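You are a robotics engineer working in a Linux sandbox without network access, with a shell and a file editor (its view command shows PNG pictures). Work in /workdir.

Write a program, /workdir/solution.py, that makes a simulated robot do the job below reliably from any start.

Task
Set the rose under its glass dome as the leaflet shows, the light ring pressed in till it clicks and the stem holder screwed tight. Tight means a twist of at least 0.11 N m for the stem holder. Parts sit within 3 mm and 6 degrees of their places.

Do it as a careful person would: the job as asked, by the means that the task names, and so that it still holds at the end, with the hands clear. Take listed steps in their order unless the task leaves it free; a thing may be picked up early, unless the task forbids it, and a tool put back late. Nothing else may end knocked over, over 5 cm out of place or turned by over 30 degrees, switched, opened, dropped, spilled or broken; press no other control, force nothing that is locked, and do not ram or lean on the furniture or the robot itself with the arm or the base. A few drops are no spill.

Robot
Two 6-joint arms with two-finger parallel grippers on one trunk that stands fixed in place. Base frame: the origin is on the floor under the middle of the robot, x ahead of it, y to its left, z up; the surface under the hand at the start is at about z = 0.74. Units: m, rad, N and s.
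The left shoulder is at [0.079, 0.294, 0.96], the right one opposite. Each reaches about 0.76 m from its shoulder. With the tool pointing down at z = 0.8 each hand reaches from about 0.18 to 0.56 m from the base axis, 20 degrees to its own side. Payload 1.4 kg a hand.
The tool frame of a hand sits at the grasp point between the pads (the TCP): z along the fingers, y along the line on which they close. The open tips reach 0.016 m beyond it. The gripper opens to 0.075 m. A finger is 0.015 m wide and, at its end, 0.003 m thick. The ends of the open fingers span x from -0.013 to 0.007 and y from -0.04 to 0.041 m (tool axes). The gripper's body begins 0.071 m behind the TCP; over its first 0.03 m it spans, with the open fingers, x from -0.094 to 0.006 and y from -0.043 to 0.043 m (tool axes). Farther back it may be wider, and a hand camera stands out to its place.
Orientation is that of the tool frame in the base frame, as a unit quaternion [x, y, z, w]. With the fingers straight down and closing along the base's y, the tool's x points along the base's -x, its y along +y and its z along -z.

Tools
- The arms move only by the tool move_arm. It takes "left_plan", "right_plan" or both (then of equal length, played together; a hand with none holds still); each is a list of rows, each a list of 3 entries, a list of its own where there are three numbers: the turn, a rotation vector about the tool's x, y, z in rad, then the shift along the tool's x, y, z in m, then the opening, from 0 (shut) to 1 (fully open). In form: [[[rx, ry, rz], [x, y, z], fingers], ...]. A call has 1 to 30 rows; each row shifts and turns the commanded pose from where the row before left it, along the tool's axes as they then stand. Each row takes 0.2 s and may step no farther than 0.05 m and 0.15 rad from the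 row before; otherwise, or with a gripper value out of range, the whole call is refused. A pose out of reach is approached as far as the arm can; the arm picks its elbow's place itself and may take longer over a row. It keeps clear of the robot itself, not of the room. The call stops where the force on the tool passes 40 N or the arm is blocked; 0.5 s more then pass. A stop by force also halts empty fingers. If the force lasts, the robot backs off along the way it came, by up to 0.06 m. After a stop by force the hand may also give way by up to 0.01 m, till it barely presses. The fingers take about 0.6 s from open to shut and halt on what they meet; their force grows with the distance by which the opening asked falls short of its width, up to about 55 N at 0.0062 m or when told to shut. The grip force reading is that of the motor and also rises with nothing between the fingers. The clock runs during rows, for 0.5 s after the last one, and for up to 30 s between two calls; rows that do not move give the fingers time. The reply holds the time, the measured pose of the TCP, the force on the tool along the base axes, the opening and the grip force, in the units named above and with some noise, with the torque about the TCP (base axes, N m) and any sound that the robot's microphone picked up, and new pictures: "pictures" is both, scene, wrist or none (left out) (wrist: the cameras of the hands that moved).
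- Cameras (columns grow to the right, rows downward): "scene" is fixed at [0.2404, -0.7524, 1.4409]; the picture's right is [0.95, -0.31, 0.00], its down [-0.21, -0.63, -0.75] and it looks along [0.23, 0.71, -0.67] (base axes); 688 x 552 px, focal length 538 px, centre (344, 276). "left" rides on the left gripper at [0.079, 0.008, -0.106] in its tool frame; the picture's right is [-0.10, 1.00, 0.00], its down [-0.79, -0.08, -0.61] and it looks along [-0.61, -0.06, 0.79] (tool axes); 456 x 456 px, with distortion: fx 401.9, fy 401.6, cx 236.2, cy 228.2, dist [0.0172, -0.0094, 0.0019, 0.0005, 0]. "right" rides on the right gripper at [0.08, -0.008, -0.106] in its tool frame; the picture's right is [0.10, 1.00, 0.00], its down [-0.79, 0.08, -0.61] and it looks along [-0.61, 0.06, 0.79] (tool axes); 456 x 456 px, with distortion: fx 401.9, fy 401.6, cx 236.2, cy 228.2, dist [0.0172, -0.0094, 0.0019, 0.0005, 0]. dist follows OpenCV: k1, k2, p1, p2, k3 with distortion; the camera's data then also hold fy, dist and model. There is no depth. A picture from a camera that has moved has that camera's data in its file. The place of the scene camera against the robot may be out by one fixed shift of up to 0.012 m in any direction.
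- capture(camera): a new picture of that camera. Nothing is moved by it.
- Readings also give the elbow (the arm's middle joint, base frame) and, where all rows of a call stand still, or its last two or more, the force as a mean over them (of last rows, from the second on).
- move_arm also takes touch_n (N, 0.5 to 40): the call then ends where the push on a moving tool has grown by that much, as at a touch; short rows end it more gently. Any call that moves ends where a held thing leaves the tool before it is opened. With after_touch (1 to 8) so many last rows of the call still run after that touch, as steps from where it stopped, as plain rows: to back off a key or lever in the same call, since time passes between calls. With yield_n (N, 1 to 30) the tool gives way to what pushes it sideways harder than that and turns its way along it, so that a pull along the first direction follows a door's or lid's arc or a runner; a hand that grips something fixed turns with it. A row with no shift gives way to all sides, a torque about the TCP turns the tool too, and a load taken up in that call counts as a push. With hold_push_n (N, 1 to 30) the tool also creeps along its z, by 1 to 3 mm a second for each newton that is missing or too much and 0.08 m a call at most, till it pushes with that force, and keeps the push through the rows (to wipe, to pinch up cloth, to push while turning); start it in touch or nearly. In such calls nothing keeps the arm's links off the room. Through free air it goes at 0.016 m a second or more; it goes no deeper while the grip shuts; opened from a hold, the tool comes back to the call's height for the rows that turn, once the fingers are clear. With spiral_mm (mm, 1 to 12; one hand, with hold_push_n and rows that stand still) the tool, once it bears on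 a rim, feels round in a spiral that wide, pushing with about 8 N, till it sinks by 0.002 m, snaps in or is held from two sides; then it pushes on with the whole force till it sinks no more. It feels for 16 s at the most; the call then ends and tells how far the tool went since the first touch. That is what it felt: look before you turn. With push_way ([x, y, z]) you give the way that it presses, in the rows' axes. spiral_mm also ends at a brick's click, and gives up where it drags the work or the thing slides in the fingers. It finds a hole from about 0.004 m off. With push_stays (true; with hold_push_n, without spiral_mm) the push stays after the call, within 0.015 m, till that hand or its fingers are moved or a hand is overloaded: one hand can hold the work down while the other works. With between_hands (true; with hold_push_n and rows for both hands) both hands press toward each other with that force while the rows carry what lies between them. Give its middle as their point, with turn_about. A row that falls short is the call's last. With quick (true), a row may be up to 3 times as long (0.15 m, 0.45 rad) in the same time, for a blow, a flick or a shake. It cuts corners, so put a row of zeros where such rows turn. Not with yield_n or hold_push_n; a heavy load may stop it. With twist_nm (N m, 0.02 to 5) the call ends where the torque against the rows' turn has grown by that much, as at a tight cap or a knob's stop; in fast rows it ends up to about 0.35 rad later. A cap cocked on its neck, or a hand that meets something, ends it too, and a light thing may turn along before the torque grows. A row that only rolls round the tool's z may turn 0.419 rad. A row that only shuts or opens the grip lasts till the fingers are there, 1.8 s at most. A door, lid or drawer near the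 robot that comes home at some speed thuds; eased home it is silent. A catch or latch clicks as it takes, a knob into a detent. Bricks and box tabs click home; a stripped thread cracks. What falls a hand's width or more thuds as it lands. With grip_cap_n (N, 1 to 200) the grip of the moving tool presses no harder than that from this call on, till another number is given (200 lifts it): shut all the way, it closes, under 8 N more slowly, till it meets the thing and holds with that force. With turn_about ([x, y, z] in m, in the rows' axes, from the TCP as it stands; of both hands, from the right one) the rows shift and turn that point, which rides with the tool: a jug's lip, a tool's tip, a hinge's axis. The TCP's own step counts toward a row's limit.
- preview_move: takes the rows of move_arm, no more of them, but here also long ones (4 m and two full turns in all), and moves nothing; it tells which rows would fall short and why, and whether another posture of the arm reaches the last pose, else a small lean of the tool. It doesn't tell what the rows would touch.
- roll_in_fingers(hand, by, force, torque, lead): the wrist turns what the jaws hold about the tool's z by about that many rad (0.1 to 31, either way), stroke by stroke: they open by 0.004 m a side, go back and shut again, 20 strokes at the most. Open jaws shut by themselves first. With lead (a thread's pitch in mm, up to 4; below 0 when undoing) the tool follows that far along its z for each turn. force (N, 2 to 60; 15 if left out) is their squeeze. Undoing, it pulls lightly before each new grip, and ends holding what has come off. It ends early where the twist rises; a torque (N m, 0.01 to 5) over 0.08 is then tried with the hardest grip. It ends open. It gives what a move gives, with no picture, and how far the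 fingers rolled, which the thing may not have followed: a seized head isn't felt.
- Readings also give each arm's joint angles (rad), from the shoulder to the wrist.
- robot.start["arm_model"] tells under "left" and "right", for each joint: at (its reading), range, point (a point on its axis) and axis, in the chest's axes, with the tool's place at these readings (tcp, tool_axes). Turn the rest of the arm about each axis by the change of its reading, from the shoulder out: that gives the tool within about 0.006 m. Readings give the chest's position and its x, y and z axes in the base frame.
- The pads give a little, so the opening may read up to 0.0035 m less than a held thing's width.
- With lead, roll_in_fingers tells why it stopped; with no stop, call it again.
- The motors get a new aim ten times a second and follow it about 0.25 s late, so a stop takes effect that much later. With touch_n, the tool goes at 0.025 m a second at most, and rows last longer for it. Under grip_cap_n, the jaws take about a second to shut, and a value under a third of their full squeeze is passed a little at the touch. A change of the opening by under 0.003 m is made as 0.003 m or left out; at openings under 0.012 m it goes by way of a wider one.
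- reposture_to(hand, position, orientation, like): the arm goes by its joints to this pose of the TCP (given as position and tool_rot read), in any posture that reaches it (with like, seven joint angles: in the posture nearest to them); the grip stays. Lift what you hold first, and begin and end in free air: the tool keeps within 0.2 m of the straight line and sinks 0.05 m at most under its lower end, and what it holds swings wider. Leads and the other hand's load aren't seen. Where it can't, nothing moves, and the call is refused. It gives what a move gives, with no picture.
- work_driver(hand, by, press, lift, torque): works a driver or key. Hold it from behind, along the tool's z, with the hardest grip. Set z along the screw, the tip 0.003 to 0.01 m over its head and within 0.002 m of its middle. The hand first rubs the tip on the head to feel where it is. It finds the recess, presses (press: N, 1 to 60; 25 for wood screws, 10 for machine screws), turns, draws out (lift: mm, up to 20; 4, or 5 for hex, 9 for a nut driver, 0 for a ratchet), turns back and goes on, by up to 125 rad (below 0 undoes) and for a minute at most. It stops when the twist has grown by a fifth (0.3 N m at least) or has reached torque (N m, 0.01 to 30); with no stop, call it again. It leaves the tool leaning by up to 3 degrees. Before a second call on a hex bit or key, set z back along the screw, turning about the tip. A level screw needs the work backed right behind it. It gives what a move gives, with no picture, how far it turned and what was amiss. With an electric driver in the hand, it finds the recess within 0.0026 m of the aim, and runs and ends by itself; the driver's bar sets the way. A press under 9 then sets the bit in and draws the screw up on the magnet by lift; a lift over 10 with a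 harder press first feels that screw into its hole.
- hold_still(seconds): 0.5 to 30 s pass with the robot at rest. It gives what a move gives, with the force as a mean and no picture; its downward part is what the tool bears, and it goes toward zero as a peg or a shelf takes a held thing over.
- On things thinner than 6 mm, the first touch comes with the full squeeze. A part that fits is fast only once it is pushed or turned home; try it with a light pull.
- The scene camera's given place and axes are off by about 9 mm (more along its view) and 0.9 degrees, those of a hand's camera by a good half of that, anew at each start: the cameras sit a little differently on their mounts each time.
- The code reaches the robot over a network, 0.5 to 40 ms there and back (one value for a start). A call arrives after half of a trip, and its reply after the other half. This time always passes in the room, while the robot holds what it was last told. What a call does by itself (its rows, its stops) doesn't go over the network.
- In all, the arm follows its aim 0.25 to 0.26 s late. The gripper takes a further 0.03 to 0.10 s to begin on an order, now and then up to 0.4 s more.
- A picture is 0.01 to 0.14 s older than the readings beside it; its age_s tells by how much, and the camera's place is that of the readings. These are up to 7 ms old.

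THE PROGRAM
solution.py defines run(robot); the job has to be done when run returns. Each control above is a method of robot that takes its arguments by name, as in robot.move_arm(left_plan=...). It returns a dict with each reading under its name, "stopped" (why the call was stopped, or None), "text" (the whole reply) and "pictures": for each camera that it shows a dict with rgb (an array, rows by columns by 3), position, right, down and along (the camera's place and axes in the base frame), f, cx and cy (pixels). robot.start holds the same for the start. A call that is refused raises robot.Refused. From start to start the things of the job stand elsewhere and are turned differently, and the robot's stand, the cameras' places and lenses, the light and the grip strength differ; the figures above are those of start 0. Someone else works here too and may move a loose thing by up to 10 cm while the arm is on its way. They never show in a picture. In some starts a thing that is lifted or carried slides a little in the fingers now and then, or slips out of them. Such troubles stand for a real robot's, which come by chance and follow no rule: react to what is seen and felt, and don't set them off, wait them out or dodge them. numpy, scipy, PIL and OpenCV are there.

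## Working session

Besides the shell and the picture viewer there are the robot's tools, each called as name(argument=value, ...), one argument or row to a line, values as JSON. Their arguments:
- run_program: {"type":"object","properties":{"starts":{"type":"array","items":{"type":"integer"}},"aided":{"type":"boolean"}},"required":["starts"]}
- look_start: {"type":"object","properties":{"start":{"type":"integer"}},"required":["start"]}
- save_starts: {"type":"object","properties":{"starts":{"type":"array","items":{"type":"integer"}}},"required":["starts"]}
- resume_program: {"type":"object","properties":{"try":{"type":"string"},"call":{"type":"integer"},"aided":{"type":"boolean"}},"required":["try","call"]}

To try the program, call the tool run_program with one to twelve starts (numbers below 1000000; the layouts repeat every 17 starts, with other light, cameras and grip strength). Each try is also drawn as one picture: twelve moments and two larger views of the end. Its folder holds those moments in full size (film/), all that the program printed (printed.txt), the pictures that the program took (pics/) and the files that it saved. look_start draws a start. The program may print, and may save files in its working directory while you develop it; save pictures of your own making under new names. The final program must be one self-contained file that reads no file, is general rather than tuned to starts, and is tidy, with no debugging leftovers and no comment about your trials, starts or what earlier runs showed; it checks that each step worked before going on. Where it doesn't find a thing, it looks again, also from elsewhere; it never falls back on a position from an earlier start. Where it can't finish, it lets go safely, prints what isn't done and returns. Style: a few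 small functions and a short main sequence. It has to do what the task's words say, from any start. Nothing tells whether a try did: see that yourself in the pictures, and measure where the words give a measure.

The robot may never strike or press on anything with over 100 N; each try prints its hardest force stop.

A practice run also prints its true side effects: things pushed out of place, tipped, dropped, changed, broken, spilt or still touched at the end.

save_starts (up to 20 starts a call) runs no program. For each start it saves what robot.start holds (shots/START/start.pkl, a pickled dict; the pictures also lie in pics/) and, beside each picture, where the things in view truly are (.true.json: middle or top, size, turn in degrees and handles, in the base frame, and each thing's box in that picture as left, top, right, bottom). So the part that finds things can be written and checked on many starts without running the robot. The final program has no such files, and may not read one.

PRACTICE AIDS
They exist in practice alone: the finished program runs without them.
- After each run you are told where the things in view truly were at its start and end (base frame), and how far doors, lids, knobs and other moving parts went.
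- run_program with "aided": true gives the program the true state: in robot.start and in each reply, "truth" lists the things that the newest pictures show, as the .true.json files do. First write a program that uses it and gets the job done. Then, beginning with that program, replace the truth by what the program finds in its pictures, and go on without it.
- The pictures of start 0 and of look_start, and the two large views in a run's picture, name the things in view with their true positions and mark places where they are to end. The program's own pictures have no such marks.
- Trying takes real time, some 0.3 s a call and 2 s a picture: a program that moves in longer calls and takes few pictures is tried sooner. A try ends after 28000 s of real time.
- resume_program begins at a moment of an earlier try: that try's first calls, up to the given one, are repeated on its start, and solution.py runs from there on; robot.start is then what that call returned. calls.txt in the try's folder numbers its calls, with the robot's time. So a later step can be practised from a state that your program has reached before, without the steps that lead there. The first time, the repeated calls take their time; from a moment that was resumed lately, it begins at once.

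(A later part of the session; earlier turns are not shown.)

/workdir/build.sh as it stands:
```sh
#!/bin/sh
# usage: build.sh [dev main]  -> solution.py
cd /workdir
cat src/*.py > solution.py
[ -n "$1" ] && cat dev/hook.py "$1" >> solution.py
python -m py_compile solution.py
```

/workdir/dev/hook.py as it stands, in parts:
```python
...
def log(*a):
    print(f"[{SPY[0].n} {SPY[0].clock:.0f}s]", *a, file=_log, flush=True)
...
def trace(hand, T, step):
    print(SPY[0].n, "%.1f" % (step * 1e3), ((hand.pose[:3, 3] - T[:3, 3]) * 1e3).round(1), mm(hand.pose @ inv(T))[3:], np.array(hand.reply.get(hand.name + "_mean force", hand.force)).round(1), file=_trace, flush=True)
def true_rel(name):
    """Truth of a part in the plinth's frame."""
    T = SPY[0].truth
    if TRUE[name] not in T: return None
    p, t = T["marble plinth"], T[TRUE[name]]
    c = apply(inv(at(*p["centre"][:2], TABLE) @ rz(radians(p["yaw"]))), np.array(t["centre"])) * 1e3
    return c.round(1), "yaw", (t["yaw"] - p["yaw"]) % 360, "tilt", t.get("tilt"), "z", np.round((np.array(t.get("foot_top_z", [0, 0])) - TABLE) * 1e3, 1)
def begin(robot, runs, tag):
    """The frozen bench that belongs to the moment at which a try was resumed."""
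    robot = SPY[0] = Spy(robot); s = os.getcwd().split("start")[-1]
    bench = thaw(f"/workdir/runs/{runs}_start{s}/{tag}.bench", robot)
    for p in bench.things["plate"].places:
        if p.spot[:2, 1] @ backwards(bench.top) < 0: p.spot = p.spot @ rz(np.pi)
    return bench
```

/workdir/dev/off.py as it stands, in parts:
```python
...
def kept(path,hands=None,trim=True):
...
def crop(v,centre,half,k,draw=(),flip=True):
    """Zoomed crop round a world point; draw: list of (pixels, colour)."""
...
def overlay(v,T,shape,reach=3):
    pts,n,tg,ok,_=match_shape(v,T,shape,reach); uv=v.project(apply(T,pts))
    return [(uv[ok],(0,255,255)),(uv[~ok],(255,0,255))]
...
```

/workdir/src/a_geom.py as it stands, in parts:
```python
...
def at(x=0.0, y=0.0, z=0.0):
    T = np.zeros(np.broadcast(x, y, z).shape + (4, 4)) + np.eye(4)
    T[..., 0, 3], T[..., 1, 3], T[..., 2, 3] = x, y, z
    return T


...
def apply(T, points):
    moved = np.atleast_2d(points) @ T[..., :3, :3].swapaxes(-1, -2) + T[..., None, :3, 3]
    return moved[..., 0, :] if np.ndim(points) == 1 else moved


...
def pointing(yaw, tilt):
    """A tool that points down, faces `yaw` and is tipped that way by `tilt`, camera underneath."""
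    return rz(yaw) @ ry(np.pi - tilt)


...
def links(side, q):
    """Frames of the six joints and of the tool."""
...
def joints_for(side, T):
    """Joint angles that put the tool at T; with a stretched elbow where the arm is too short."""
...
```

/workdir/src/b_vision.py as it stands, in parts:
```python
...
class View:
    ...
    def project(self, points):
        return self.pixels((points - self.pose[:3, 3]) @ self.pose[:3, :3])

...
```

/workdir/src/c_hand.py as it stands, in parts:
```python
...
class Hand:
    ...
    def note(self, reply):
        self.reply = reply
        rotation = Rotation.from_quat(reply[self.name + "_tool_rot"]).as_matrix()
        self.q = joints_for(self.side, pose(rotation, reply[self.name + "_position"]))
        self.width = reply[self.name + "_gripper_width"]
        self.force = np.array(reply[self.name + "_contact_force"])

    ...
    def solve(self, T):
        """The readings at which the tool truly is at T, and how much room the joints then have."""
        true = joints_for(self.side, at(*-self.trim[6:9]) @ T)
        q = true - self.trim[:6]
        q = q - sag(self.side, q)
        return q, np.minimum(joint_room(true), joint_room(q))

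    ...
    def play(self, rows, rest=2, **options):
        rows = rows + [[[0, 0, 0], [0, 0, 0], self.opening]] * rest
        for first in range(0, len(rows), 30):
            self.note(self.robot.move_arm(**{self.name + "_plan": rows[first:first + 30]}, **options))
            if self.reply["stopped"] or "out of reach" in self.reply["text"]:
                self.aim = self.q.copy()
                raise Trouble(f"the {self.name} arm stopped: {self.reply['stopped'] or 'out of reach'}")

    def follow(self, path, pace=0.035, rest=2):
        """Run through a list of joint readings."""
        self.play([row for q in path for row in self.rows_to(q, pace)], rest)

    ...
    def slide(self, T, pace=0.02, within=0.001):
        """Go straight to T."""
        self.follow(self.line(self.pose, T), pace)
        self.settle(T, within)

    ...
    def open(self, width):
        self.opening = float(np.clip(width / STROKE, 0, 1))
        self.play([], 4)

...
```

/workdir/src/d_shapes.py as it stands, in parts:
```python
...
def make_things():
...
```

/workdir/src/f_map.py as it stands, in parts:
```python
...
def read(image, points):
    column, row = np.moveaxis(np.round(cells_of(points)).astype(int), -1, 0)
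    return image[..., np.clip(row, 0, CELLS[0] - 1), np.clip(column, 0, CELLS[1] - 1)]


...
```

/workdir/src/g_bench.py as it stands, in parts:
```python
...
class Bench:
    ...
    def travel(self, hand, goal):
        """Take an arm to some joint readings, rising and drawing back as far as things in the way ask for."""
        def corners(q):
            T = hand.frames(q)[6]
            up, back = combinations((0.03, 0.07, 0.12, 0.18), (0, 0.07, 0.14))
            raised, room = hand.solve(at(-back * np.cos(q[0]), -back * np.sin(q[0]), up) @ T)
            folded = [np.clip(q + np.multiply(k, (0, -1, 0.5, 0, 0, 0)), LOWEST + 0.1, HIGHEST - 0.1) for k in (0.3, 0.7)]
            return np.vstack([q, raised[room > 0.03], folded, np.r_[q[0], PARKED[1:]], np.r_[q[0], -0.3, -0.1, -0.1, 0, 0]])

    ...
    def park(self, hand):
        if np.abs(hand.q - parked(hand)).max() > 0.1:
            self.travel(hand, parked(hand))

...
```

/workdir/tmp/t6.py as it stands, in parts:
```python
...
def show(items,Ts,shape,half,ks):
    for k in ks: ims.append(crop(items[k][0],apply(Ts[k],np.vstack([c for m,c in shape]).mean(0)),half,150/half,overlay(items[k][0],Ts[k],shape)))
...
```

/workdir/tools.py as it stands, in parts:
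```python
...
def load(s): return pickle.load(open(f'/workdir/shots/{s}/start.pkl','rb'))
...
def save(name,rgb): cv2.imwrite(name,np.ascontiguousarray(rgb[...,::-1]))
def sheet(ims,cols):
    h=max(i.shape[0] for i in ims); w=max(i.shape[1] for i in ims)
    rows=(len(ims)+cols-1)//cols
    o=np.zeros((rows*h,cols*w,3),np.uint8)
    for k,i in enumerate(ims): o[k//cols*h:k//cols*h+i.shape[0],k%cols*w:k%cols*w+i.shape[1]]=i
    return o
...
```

```bash
cd /workdir && cat runs/011_start9/log.txt | cut -c1-220; cat runs/011_start9/trace.txt | tr -s ' ' | sed -n '1,200p' | awk 'NR%2==1' | head -50; tail -2 runs/011_start9/calls.txt
```

```text
[79 177s] plan plinth left 55.0 0.0 [0.45 0.08 0.74] True
[90 204s]   v90 l plinth: [-0.8  0.8  1.7  0.2  0.2  0.2] n=380 s=0.85 w=0.83
[99 214s]   grip plinth w 5.0 F 54.8 off [-0.7  0.  10.8 -0.4 -0.4  0.2]
[103 219s] plan plinth left 55.0 0.0 [0.45 0.08 0.74] True
[105 223s]   v105 l plinth in hand: [-0.3 -0.1  0.5  0.4  0.4  0.1] n=384 s=0.89 w=0.78
[130 248s]  plinth:-2,-2(300/0) dome:1,-3(300/0) ring:0,-2(213/0) moss:3,-4(300/0) sprig:-1,0(300/0) rose:1,-12(300/40) holder:-1,-2(300/0) plate:1,-3(300/0) rose b:0,-3(285/0)
[130 248s] frozen plinth
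[130 248s] plan ring right 21.2 35.0 [0.45 0.07 0.76] True
[137 267s]   v137 r ring: [ 2.  -2.  -0.8  0.1 -0.4 -4.1] n=157 s=0.84 w=0.99
[150 282s]   grip ring w 56.8 F 13.9 off [ 1.4  0.  -1.3  0.1  0.2 -0.2]
[152 284s] plan ring right 21.2 35.0 [0.45 0.07 0.76] True
[162 303s]   v162 r plinth: [ 1.1  1.1  2.6  0.6  0.3 -0.3] n=200 s=0.90 w=0.34
[163 303s]   v163 l plinth: [-0.1  1.5 -0.7 -0.2  0.5 -0.8] n=183 s=0.54 w=0.83
[163 303s]   v162 r ring held: [-2.  -0.6 -2.2 -0.5 -0.5 -0.1] n=177 s=0.83 w=0.75
[163 303s]   v163 l ring held: [-2.  -0.6 -2.2 -0.5 -0.5 -0.1] n=177 s=0.83 w=0.75
[163 303s] miss [-1.3  2.3 41.8 -0.7 -0.1  0.2]
[167 307s] now  [ 0.3  0.1 45.2 -0.2  0.   0.1]
[183 322s]   v183 r plinth: [ 0.9  0.3  1.4 -0.   0.7  0.2] n=247 s=0.57 w=0.65
[184 322s]   v184 l plinth: [-0.4  1.6 -0.8 -0.1  0.4 -0.4] n=141 s=0.56 w=0.62
[184 322s]   v183 r ring held: [ 0.9  2.1 -2.3  3.7 -7.1 -1.3] n=111 s=0.46 w=0.83
[184 322s]   v184 l ring held: [ 0.9  2.1 -2.3  3.7 -7.1 -1.3] n=111 s=0.46 w=0.83
[184 322s] miss [ 2.5  1.5  7.9 -2.6 -7.9 -1.1]
[190 329s] now  [-0.7  0.6 10.1  0.1  0.3  0.1]
[194 333s] down [ 0.9  0.9  2.2  0.1 -0.3  0.1]
[195 333s]   v195 r plinth: [ 0.7 -0.2  1.5  0.1  0.7 -0.2] n=259 s=0.54 w=0.72
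[196 333s]   v196 l plinth: [-0.7  2.  -0.7 -0.1  0.5 -0.1] n=144 s=0.55 w=0.64
[196 333s]   v195 r ring held: [-1.4 -0.9  2.8  0.8  2.9  0.8] n=148 s=0.64 w=0.79
[196 333s]   v196 l ring held: [-1.4 -0.9  2.8  0.8  2.9  0.8] n=148 s=0.64 w=0.79
[196 333s] seen [-0.8  1.3  5.1  2.8  1.1  0.9]
[196 333s] (array([-0.,  0., 33.]), 'yaw', 157.0, 'tilt', 4, 'z', array([24., 42.]))
[200 337s] (array([-0.,  0., 32.]), 'yaw', 157.0, 'tilt', 0, 'z', array([25., 38.]))
[200 337s] frozen ring
96 3.0 [ 1.7 -1.8 18.8] [-0.4 -0.1 0. ] [-2.6 2.3 -0.5]
98 3.0 [-0.8 -0.1 13.5] [-0.2 0.3 0. ] [0.3 0.6 0.5]
112 3.0 [-0.8 1.2 8.2] [ 0. 0.2 -0.1] [ 3.1 -2.5 -10. ]
114 2.6 [-0.2 -0.6 5.7] [-0.1 0. -0.2] [ -1.6 1. -10.1]
116 1.9 [ 0.3 -0.3 4.8] [-0.2 -0.2 -0.1] [ 1.9 -0.3 -7.6]
118 1.3 [0.9 0.2 3.8] [-0.2 -0.2 -0.1] [-1.2 0.1 -4.1]
120 1.2 [0.7 0. 3.5] [0.1 0.1 0. ] [ 4.4 -2.9 3.5]
122 1.1 [ 0.4 -0.1 3. ] [-0.2 -0.1 0. ] [ 4.5 -2.1 5.7]
124 1.0 [ 0.1 -0.3 2.4] [-0.3 -0.4 -0.1] [ 3.5 -2.1 8.5]
126 1.0 [-0. -0.4 1.9] [0.1 0. 0. ] [-0.4 0.4 6.8]
141 3.0 [-0.8 -0.4 13.1] [-0.2 0.3 -0.2] [-2.5 -0.5 1.2]
143 3.0 [ 0.1 -0.6 7.4] [ 0.1 -0.1 -0.2] [-4.1 -1.2 0.5]
145 1.9 [-0.9 -0.1 2.5] [-0.1 0.1 -0. ] [-1.8 -0.5 1.4]
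147 1.0 [ 0.8 -0. 1.4] [ 0. 0. -0.1] [-2.4 -2.1 0.5]
149 1.0 [-0. 0.1 -0.8] [-0.1 0.1 -0.2] [-3.2 -0.9 1.7]
169 3.0 [-1.7 -2. 28.9] [-0.2 0.6 -0.2] [ 0.6 -0.4 0.8]
171 3.0 [-0.7 -0.5 21.7] [-0. 0.3 -0.1] [-2. -2.2 0.1]
173 3.0 [ 0.2 0.7 15.7] [ 0.2 0.2 -0.2] [-0.8 -0.3 1.3]
175 3.0 [-0. -0.5 10.6] [ 0.3 -0.1 -0.1] [0.4 0.2 0.4]
177 2.0 [0.5 1. 5.3] [ 0.1 0.1 -0. ] [-0.9 -0.2 0.6]
179 1.1 [-0.2 -0.2 1.6] [-0.1 0.2 -0.1] [-0.3 0. 0.7]
181 1.0 [ 0.3 -0.5 0.8] [-0.1 0.1 -0. ] [-0.5 0.7 -0.9]
191 3.0 [-0.5 -1. 14. ] [-0. 0.2 0. ] [0.5 0. 0.8]
193 3.0 [0. 1.2 8.9] [ 0.4 -0.3 0.2] [-1.6 -0.5 6.1]
199 337.3 s capture
200 337.4 s capture
```

```bash
cd /workdir && cat > dev/show.py <<'E'
"""show.py run n[:what] ... -> tmp/a.png with the fitted outlines"""
exec(open('/workdir/dev/off.py').read())
run=sys.argv[1]; ims=[]; things=make_things(); args=sys.argv[2:]; half,k,cols=120,1.4,4
if args[0].startswith('@'): half,k,cols=eval(args.pop(0)[1:])
for a in args:
    n,*what=a.split(':'); v=kept(f'/workdir/runs/{run}/v{int(n):04d}.pkl'); draw=[]; c=(228,228)
    for w in what:
        bare=w.endswith('-'); w=w.rstrip('-')
        T,v.pose=pickle.load(open(f'/workdir/runs/{run}/f{int(n):04d}_{w}.pkl','rb'))
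        if not bare: draw+=overlay(v,T,things[w].shape)
        c=np.round(v.project(apply(T,things[w].corners.mean(0)))).astype(int)
    ims.append(crop(v,c,half if what else 228,k if what else k*half/228,draw))
save('/workdir/tmp/a.png',sheet(ims,cols))
E
python dev/show.py 011_start9 162:plinth:ring 163:plinth:ring 183:plinth:ring 184:plinth:ring 195:ring- 196:ring- 199 200
```

```text
(no output)
```

View /workdir/tmp/a.png

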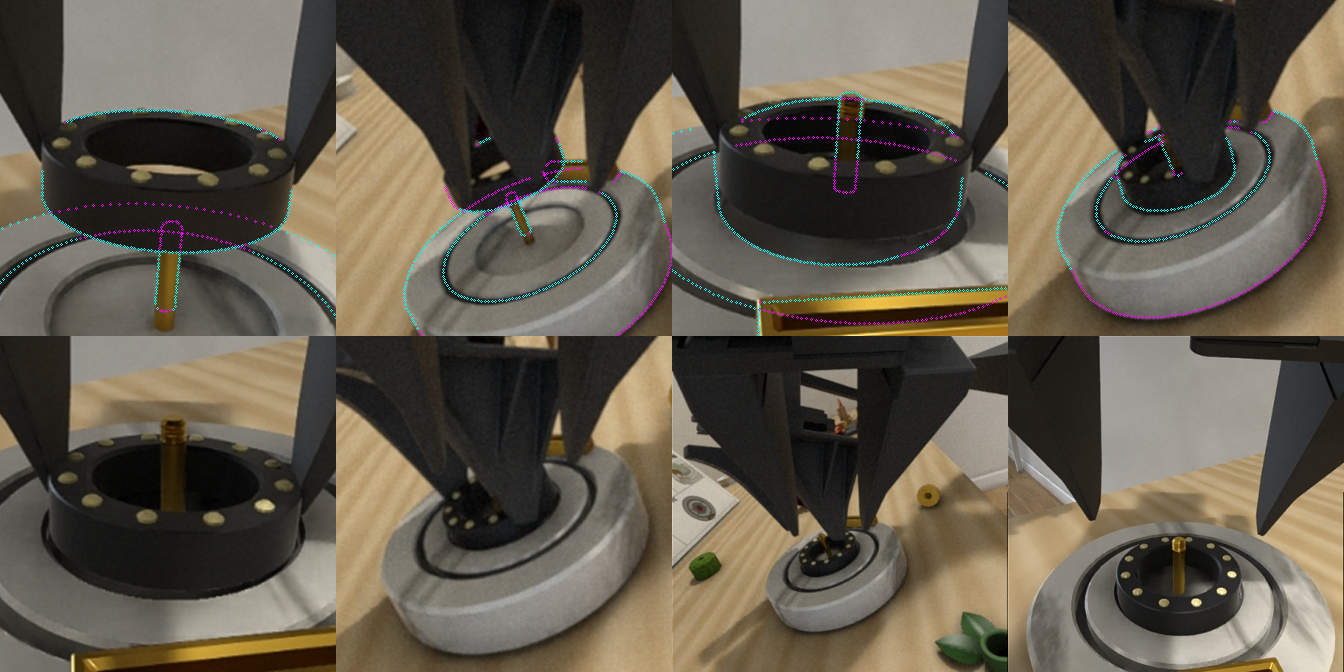

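```bash
cd /workdir
cat > dev/exp7.py <<'E'
def run(robot):
    bench = begin(robot, "011", "ring"); out = []
    for hand, T in ((bench.hands[1], None), (bench.hands[0], at(.42, .2, .84) @ pointing(0, 0))):
        if T is not None: bench.park(hand.other); bench.travel(hand, hand.solve(T)[0])
        else: hand.slide(at(z=.02) @ hand.pose)
        for j in range(5):
            steps = [.1] * 7 + [-.1] * 12 + [.1] * 8 if j < 3 else [.2] * 7 + [-.2] * 12 + [.2] * 8
            q0, rec, all_ = hand.q.copy(), [], []
            for s in steps:
                hand.follow([hand.aim + radians(s) * np.eye(6)[j]], rest=1); rec.append(np.degrees(hand.q - q0)[j]); all_.append(np.degrees(hand.q - q0))
            log(hand.name, j + 1, "e0 %.2f" % np.degrees(hand.aim - hand.q)[j], np.round(np.diff([0] + rec) * 100).astype(int), np.abs(np.diff(all_, axis=0)).max(0))
E
./build.sh dev/exp7.py
```

```text
(no output)
```

resume_program(
  try="011_start9",
  call=200,
  aided=true,
)

```text
start 9: the program ran to its end; ended at 620 s after 281 calls; force stops 0; side effects: none; picture: runs/012_start9/film.png
truly, at the start (base frame, m): marble plinth middle [0.481, 0.042, 0.767], turned 60.0 degrees; moss cushion middle [0.657, -0.014, 0.752], turned -132.0 degrees; leaf sprig middle [0.344, 0.189, 0.747], turned -49.0 degrees; rose head middle [0.522, -0.173, 0.761], turned 177.0 degrees; glass dome middle [0.535, -0.306, 0.822], turned -18.0 degrees; name plate middle [0.413, -0.3, 0.765], turned -108.0 degrees; light ring middle [0.606, -0.126, 0.746], turned 77.0 degrees; stem holder middle [0.339, -0.038, 0.751], turned -102.0 degrees; rose block middle [0.4, -0.195, 0.755], turned -90.0 degrees; plate block middle [0.413, -0.3, 0.75], turned -108.0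 degrees
truly, at the end (base frame, m): marble plinth middle [0.453, 0.075, 0.767], turned -30.0 degrees; moss cushion middle [0.657, -0.014, 0.752], turned -132.0 degrees; leaf sprig middle [0.344, 0.189, 0.747], turned -49.0 degrees; rose head middle [0.522, -0.173, 0.761], turned 177.0 degrees; glass dome middle [0.535, -0.306, 0.822], turned -18.0 degrees; name plate middle [0.413, -0.3, 0.765], turned -108.0 degrees; light ring middle [0.453, 0.075, 0.772], turned 128.0 degrees; copper boiler middle [0.39, -0.545, 0.786], turned -90.0 degrees; plate block middle [0.413, -0.3, 0.75], turned -108.0 degrees; rose block middle [0.4, -0.195, 0.755], turned -90.0 degrees; stove sleeve middle [0.37, -0.665, 0.762], turned -90.0 degrees; onion head middle [0.505, -0.5, 0.77], turned -90.0 degrees
```

```bash
cd /workdir && cat runs/012_start9/log.txt | tr -s ' '
```

```text
[233 369s] right 1 e0 -0.16 [ 10 11 11 8 15 13 13 -3 -13 -10 -14 -14 -4 -8 -7 -12 -6 -13 -5 2 -3 10 9 6 18 14 6] [0.18 0.28 0.62 0.42 0.14 0.17]
[260 395s] right 2 e0 0.17 [ 3 -12 -1 28 9 -8 18 6 -4 5 -15 2 -1 7 0 -11 3 -2 -31 -20 15 -2 4 -8 6 -9 14] [0.15 0.31 0.5 0.32 0.16 0.13]
[287 420s] right 3 e0 -0.23 [ 1 2 -7 8 26 -1 46 -84 -5 -30 -15 29 -5 -35 0 -43 -12 16 29 4 26 21 43 3 10 1 22] [0.22 0.24 0.84 0.35 0.16 0.09]
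[314 446s] right 4 e0 0.28 [ 14 -32 68 -8 28 3 21 4 10 30 -31 25 -5 -14 -43 9 -13 -48 -19 -51 17 11 -21 4 47 19 6] [0.15 0.21 0.98 0.68 0.15 0.19]
[341 472s] right 5 e0 0.77 [ -3 9 0 23 0 55 -6 0 1 -1 -3 -9 0 -22 0 -30 2 -49 3 3 -1 10 -1 7 9 -2 0] [0.12 0.17 0.28 0.29 0.55 0.18]
[373 517s] left 1 e0 0.39 [ 1 0 8 2 6 11 1 1 -6 0 -14 -11 -13 -7 -13 -4 -11 -17 0 0 15 5 0 17 3 4 15] [0.17 0.16 0.23 0.17 0.11 0.26]
[400 543s] left 2 e0 0.32 [-10 3 12 -2 2 8 66 -2 -12 0 5 -34 0 -6 -4 2 -17 -12 -11 -7 -10 0 5 -2 15 12 1] [0.25 0.66 0.51 0.16 0.22 0.09]
[427 569s] left 3 e0 0.11 [ 12 -1 22 3 43 -9 10 0 -8 -53 -7 21 -1 -4 -40 -13 2 -25 12 0 35 0 -8 38 11 -24 -1] [0.2 0.16 0.53 0.15 0.11 0.15]
[454 594s] left 4 e0 0.40 [ 8 0 -1 18 1 35 36 11 -12 -1 -4 -28 1 -3 -25 5 -83 3 4 -5 -12 7 1 24 14 0 22] [0.12 0.13 0.46 0.83 0.11 0.1 ]
[481 620s] left 5 e0 0.49 [ 8 0 0 58 0 0 69 -8 0 0 -14 -3 0 -56 0 0 -61 0 -47 8 0 0 14 0 0 56 0] [0.23 0.1 0.43 0.14 0.69 0.07]
```

```bash
cd /workdir && cat > dev/exp7.py <<'E'
def run(robot):
    bench = begin(robot, "011", "ring"); hand = bench.hands[1]
    hand.slide(at(z=.02) @ hand.pose)
    def show(tag):
        r = hand.reply; P = np.array(r["right_position"]); J = np.array(r["right_joint angles"])
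        show.first = getattr(show, "first", (P, J, hand.q))
        log(tag, ((P - show.first[0]) * 1e3).round(2), r["right_tool_rot"], np.round(np.degrees(J - show.first[1]) * 100)[[0, 1, 3, 4, 5, 6]].astype(int), np.round(np.degrees(hand.q - show.first[2]) * 100).astype(int))
    for k in range(5): hand.play([], 1); show("still")
    for k in range(2): hand.note(robot.hold_still(seconds=1)); show("hold")
    for rest in (1, 4):
        for k in range(6): hand.follow([hand.aim + radians(.1) * np.eye(6)[0]], rest=rest); show(f"j1 r{rest}")
    for k in range(8):
        T = links(-1, hand.aim)[6]; hand.follow([joints_for(-1, at(z=-.001) @ T)], rest=2); show("down")
    log(hand.reply["text"])
E
./build.sh dev/exp7.py
```

```text
(no output)
```

resume_program(
  try="011_start9",
  call=200,
  aided=true,
)

```text
start 9: the program ran to its end; ended at 374 s after 33 calls; force stops 0; side effects: none; picture: runs/013_start9/film.png
truly, at the start (base frame, m): marble plinth middle [0.481, 0.042, 0.767], turned 60.0 degrees; moss cushion middle [0.657, -0.014, 0.752], turned -132.0 degrees; leaf sprig middle [0.344, 0.189, 0.747], turned -49.0 degrees; rose head middle [0.522, -0.173, 0.761], turned 177.0 degrees; glass dome middle [0.535, -0.306, 0.822], turned -18.0 degrees; name plate middle [0.413, -0.3, 0.765], turned -108.0 degrees; light ring middle [0.606, -0.126, 0.746], turned 77.0 degrees; stem holder middle [0.339, -0.038, 0.751], turned -102.0 degrees; rose block middle [0.4, -0.195, 0.755], turned -90.0 degrees; plate block middle [0.413, -0.3, 0.75], turned -108.0 degrees
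truly, at the end (base frame, m): marble plinth middle [0.453, 0.075, 0.767], turned -30.0 degrees; moss cushion middle [0.657, -0.014, 0.752], turned -132.0 degrees; leaf sprig middle [0.344, 0.189, 0.747], turned -49.0 degrees; rose head middle [0.522, -0.173, 0.761], turned 177.0 degrees; glass dome middle [0.535, -0.306, 0.822], turned -18.0 degrees; name plate middle [0.413, -0.3, 0.765], turned -108.0 degrees; light ring middle [0.453, 0.075, 0.772], turned 128.0 degrees; stem holder middle [0.339, -0.038, 0.751], turned -102.0 degrees; rose block middle [0.4, -0.195, 0.755], turned -90.0 degrees; plate block middle [0.413, -0.3, 0.75], turned -108.0 degrees; leaflet middle [0.844, -0.117, 0.873], turned -92.0 degrees; ribbon reel middle [0.88, 0.155, 0.754], turned -90.0 degrees
```

```bash
cd /workdir && cat runs/013_start9/log.txt | tr -s ' ' | cut -c1-200 | head -42
```

```text
[207 344s] still [0. 0. 0.] [-0.367, 0.9, 0.116, 0.206] [0 0 0 0 0 0] [0 0 0 0 0 0]
[208 345s] still [0. 0. 0.] [-0.367, 0.9, 0.116, 0.206] [0 0 0 0 0 0] [0 0 0 0 0 0]
[209 346s] still [0. 0. 0.1] [-0.367, 0.9, 0.116, 0.206] [ 0 0 -11 0 0 0] [ 0 -1 -1 2 0 0]
[210 346s] still [0.1 0.1 0.1] [-0.367, 0.9, 0.116, 0.206] [ 0 0 -11 0 0 0] [ 0 3 -9 5 0 0]
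[211 347s] still [0.1 0.1 0.1] [-0.367, 0.9, 0.116, 0.206] [ 0 0 -11 0 0 0] [ 0 3 -9 5 0 0]
[211 347s] hold [0.1 0.2 0.1] [-0.367, 0.9, 0.116, 0.206] [ 0 11 -11 0 0 0] [ 1 5 -12 7 0 -1]
[211 347s] hold [0.2 0.2 0.1] [-0.367, 0.9, 0.116, 0.206] [ 0 11 -11 0 0 0] [ 0 7 -16 9 0 0]
[212 351s] j1 r1 [-0.9 1.8 0.7] [-0.367, 0.9, 0.116, 0.207] [ 11 11 -23 0 0 11] [ 23 0 -12 1 -15 -20]
[213 352s] j1 r1 [-0.3 2.8 1.2] [-0.367, 0.899, 0.117, 0.207] [ 11 11 -40 0 -6 11] [ 23 22 -63 23 -3 -19]
[214 353s] j1 r1 [-1. 2.8 1.2] [-0.368, 0.899, 0.117, 0.207] [ 23 11 -29 0 -6 11] [ 29 8 -39 13 -3 -13]
[215 354s] j1 r1 [-1.5 3.3 1.3] [-0.369, 0.899, 0.118, 0.207] [ 34 11 -29 0 -6 11] [ 33 4 -32 7 8 -9]
[216 355s] j1 r1 [-2.3 4.7 1.1] [-0.37, 0.898, 0.118, 0.207] [ 40 11 -29 0 -6 11] [ 51 14 -45 9 3 -11]
[217 356s] j1 r1 [-2.4 4.7 1.1] [-0.37, 0.898, 0.118, 0.207] [ 52 11 -29 0 -6 11] [ 51 12 -42 7 3 -11]
[218 357s] j1 r4 [-4.5 5.1 0. ] [-0.371, 0.898, 0.118, 0.205] [69 0 0 0 -6 17] [ 68 7 -12 3 6 -17]
[219 359s] j1 r4 [-6.5 7. 0. ] [-0.373, 0.897, 0.117, 0.205] [103 0 0 0 0 11] [103 6 -11 6 -14 -20]
[220 360s] j1 r4 [-6.6 7. -0.1] [-0.373, 0.897, 0.117, 0.205] [103 0 0 0 0 11] [104 4 -6 3 -15 -21]
[221 362s] j1 r4 [-5.9 9. 1.1] [-0.374, 0.896, 0.119, 0.207] [103 23 -52 0 -6 11] [110 19 -51 3 -1 -17]
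[222 364s] j1 r4 [-6. 10.4 1.8] [-0.375, 0.896, 0.12, 0.208] [109 34 -69 0 -6 17] [120 26 -76 7 3 -17]
[223 365s] j1 r4 [-6.6 10.7 1.8] [-0.376, 0.895, 0.12, 0.208] [120 34 -69 0 -6 17] [127 18 -62 -1 3 -9]
[224 366s] down [-8. 10.1 0. ] [-0.376, 0.896, 0.119, 0.205] [132 23 -29 0 -6 17] [133 28 -50 14 1 -17]
[225 368s] down [-8.3 10.3 -0.3] [-0.376, 0.896, 0.119, 0.205] [132 34 -29 0 -6 17] [137 28 -42 6 -1 -21]
[226 369s] down [-10. 8.4 -3. ] [-0.376, 0.897, 0.117, 0.201] [132 23 17 0 -6 17] [136 28 5 11 -6 -21]
[227 370s] down [-9.6 8.8 -3.9] [-0.376, 0.897, 0.118, 0.202] [132 23 52 -40 -6 11] [134 34 19 -24 1 -22]
[228 371s] down [-10.1 8.5 -5.1] [-0.376, 0.897, 0.118, 0.202] [132 23 69 -69 -6 17] [136 26 63 -59 1 -23]
[229 372s] down [-9.9 8.7 -5.3] [-0.376, 0.896, 0.118, 0.203] [132 34 69 -80 -6 17] [137 21 80 -83 -3 -20]
[230 373s] down [-9.9 8.7 -5.4] [-0.376, 0.897, 0.118, 0.202] [132 34 69 -80 -6 17] [136 35 52 -58 1 -23]
[231 374s] down [-10. 8. -7.8] [-0.376, 0.897, 0.118, 0.202] [ 132 34 132 -126 -6 17] [ 131 35 108 -113 3 -19]
[231 374s] clock: 374.4
left_position: [0.4048, 0.1935, 0.8672]
left_tool_rot: [0.649, 0.696, -0.05, 0.304]
left_contact_force: [-0.2, -0.9, 0.8]
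left_mean force: [-0.11, -0.07, 0.03]
left_wrist_torque: [0.04, 0.0, 0.0]
left_gripper_width: 0.03
left_gripper_force: 0.1
left_joint angles: [0.234, 0.086, 0.0, 2.29, 0.251, 1.194, -1.168]
left_elbow: [0.1012, 0.2901, 1.2231]
right_position: [0.4467, 0.0837, 0.8281]
right_tool_rot: [-0.376, 0.897, 0.118, 0.202]
right_contact_force: [0.8, -0.1, 0.5]
right_mean force: [0.43, 0.13, 0.68]
right_wrist_torque: [-0.06, 0.0, -0.04]
```

```bash
cd /workdir && wc -l src/*.py dev/*.py && cat build.sh
```

```text
  158 src/a_geom.py
  239 src/b_vision.py
  145 src/c_hand.py
  169 src/d_shapes.py
   70 src/e_calib.py
   79 src/f_map.py
  197 src/g_bench.py
  151 src/h_plan.py
  136 src/i_work.py
   36 dev/base0.py
   59 dev/base1.py
   61 dev/exp1.py
   66 dev/exp2.py
   29 dev/exp3.py
    9 dev/exp4.py
   16 dev/exp5.py
   11 dev/exp6.py
   14 dev/exp7.py
   87 dev/hook.py
   56 dev/off.py
   33 dev/shapefit.py
   13 dev/show.py
   94 dev/vis0.py
 1928 total
#!/bin/sh
# usage: build.sh [dev main]  -> solution.py
cd /workdir
cat src/*.py > solution.py
[ -n "$1" ] && cat dev/hook.py "$1" >> solution.py
python -m py_compile solution.py
```

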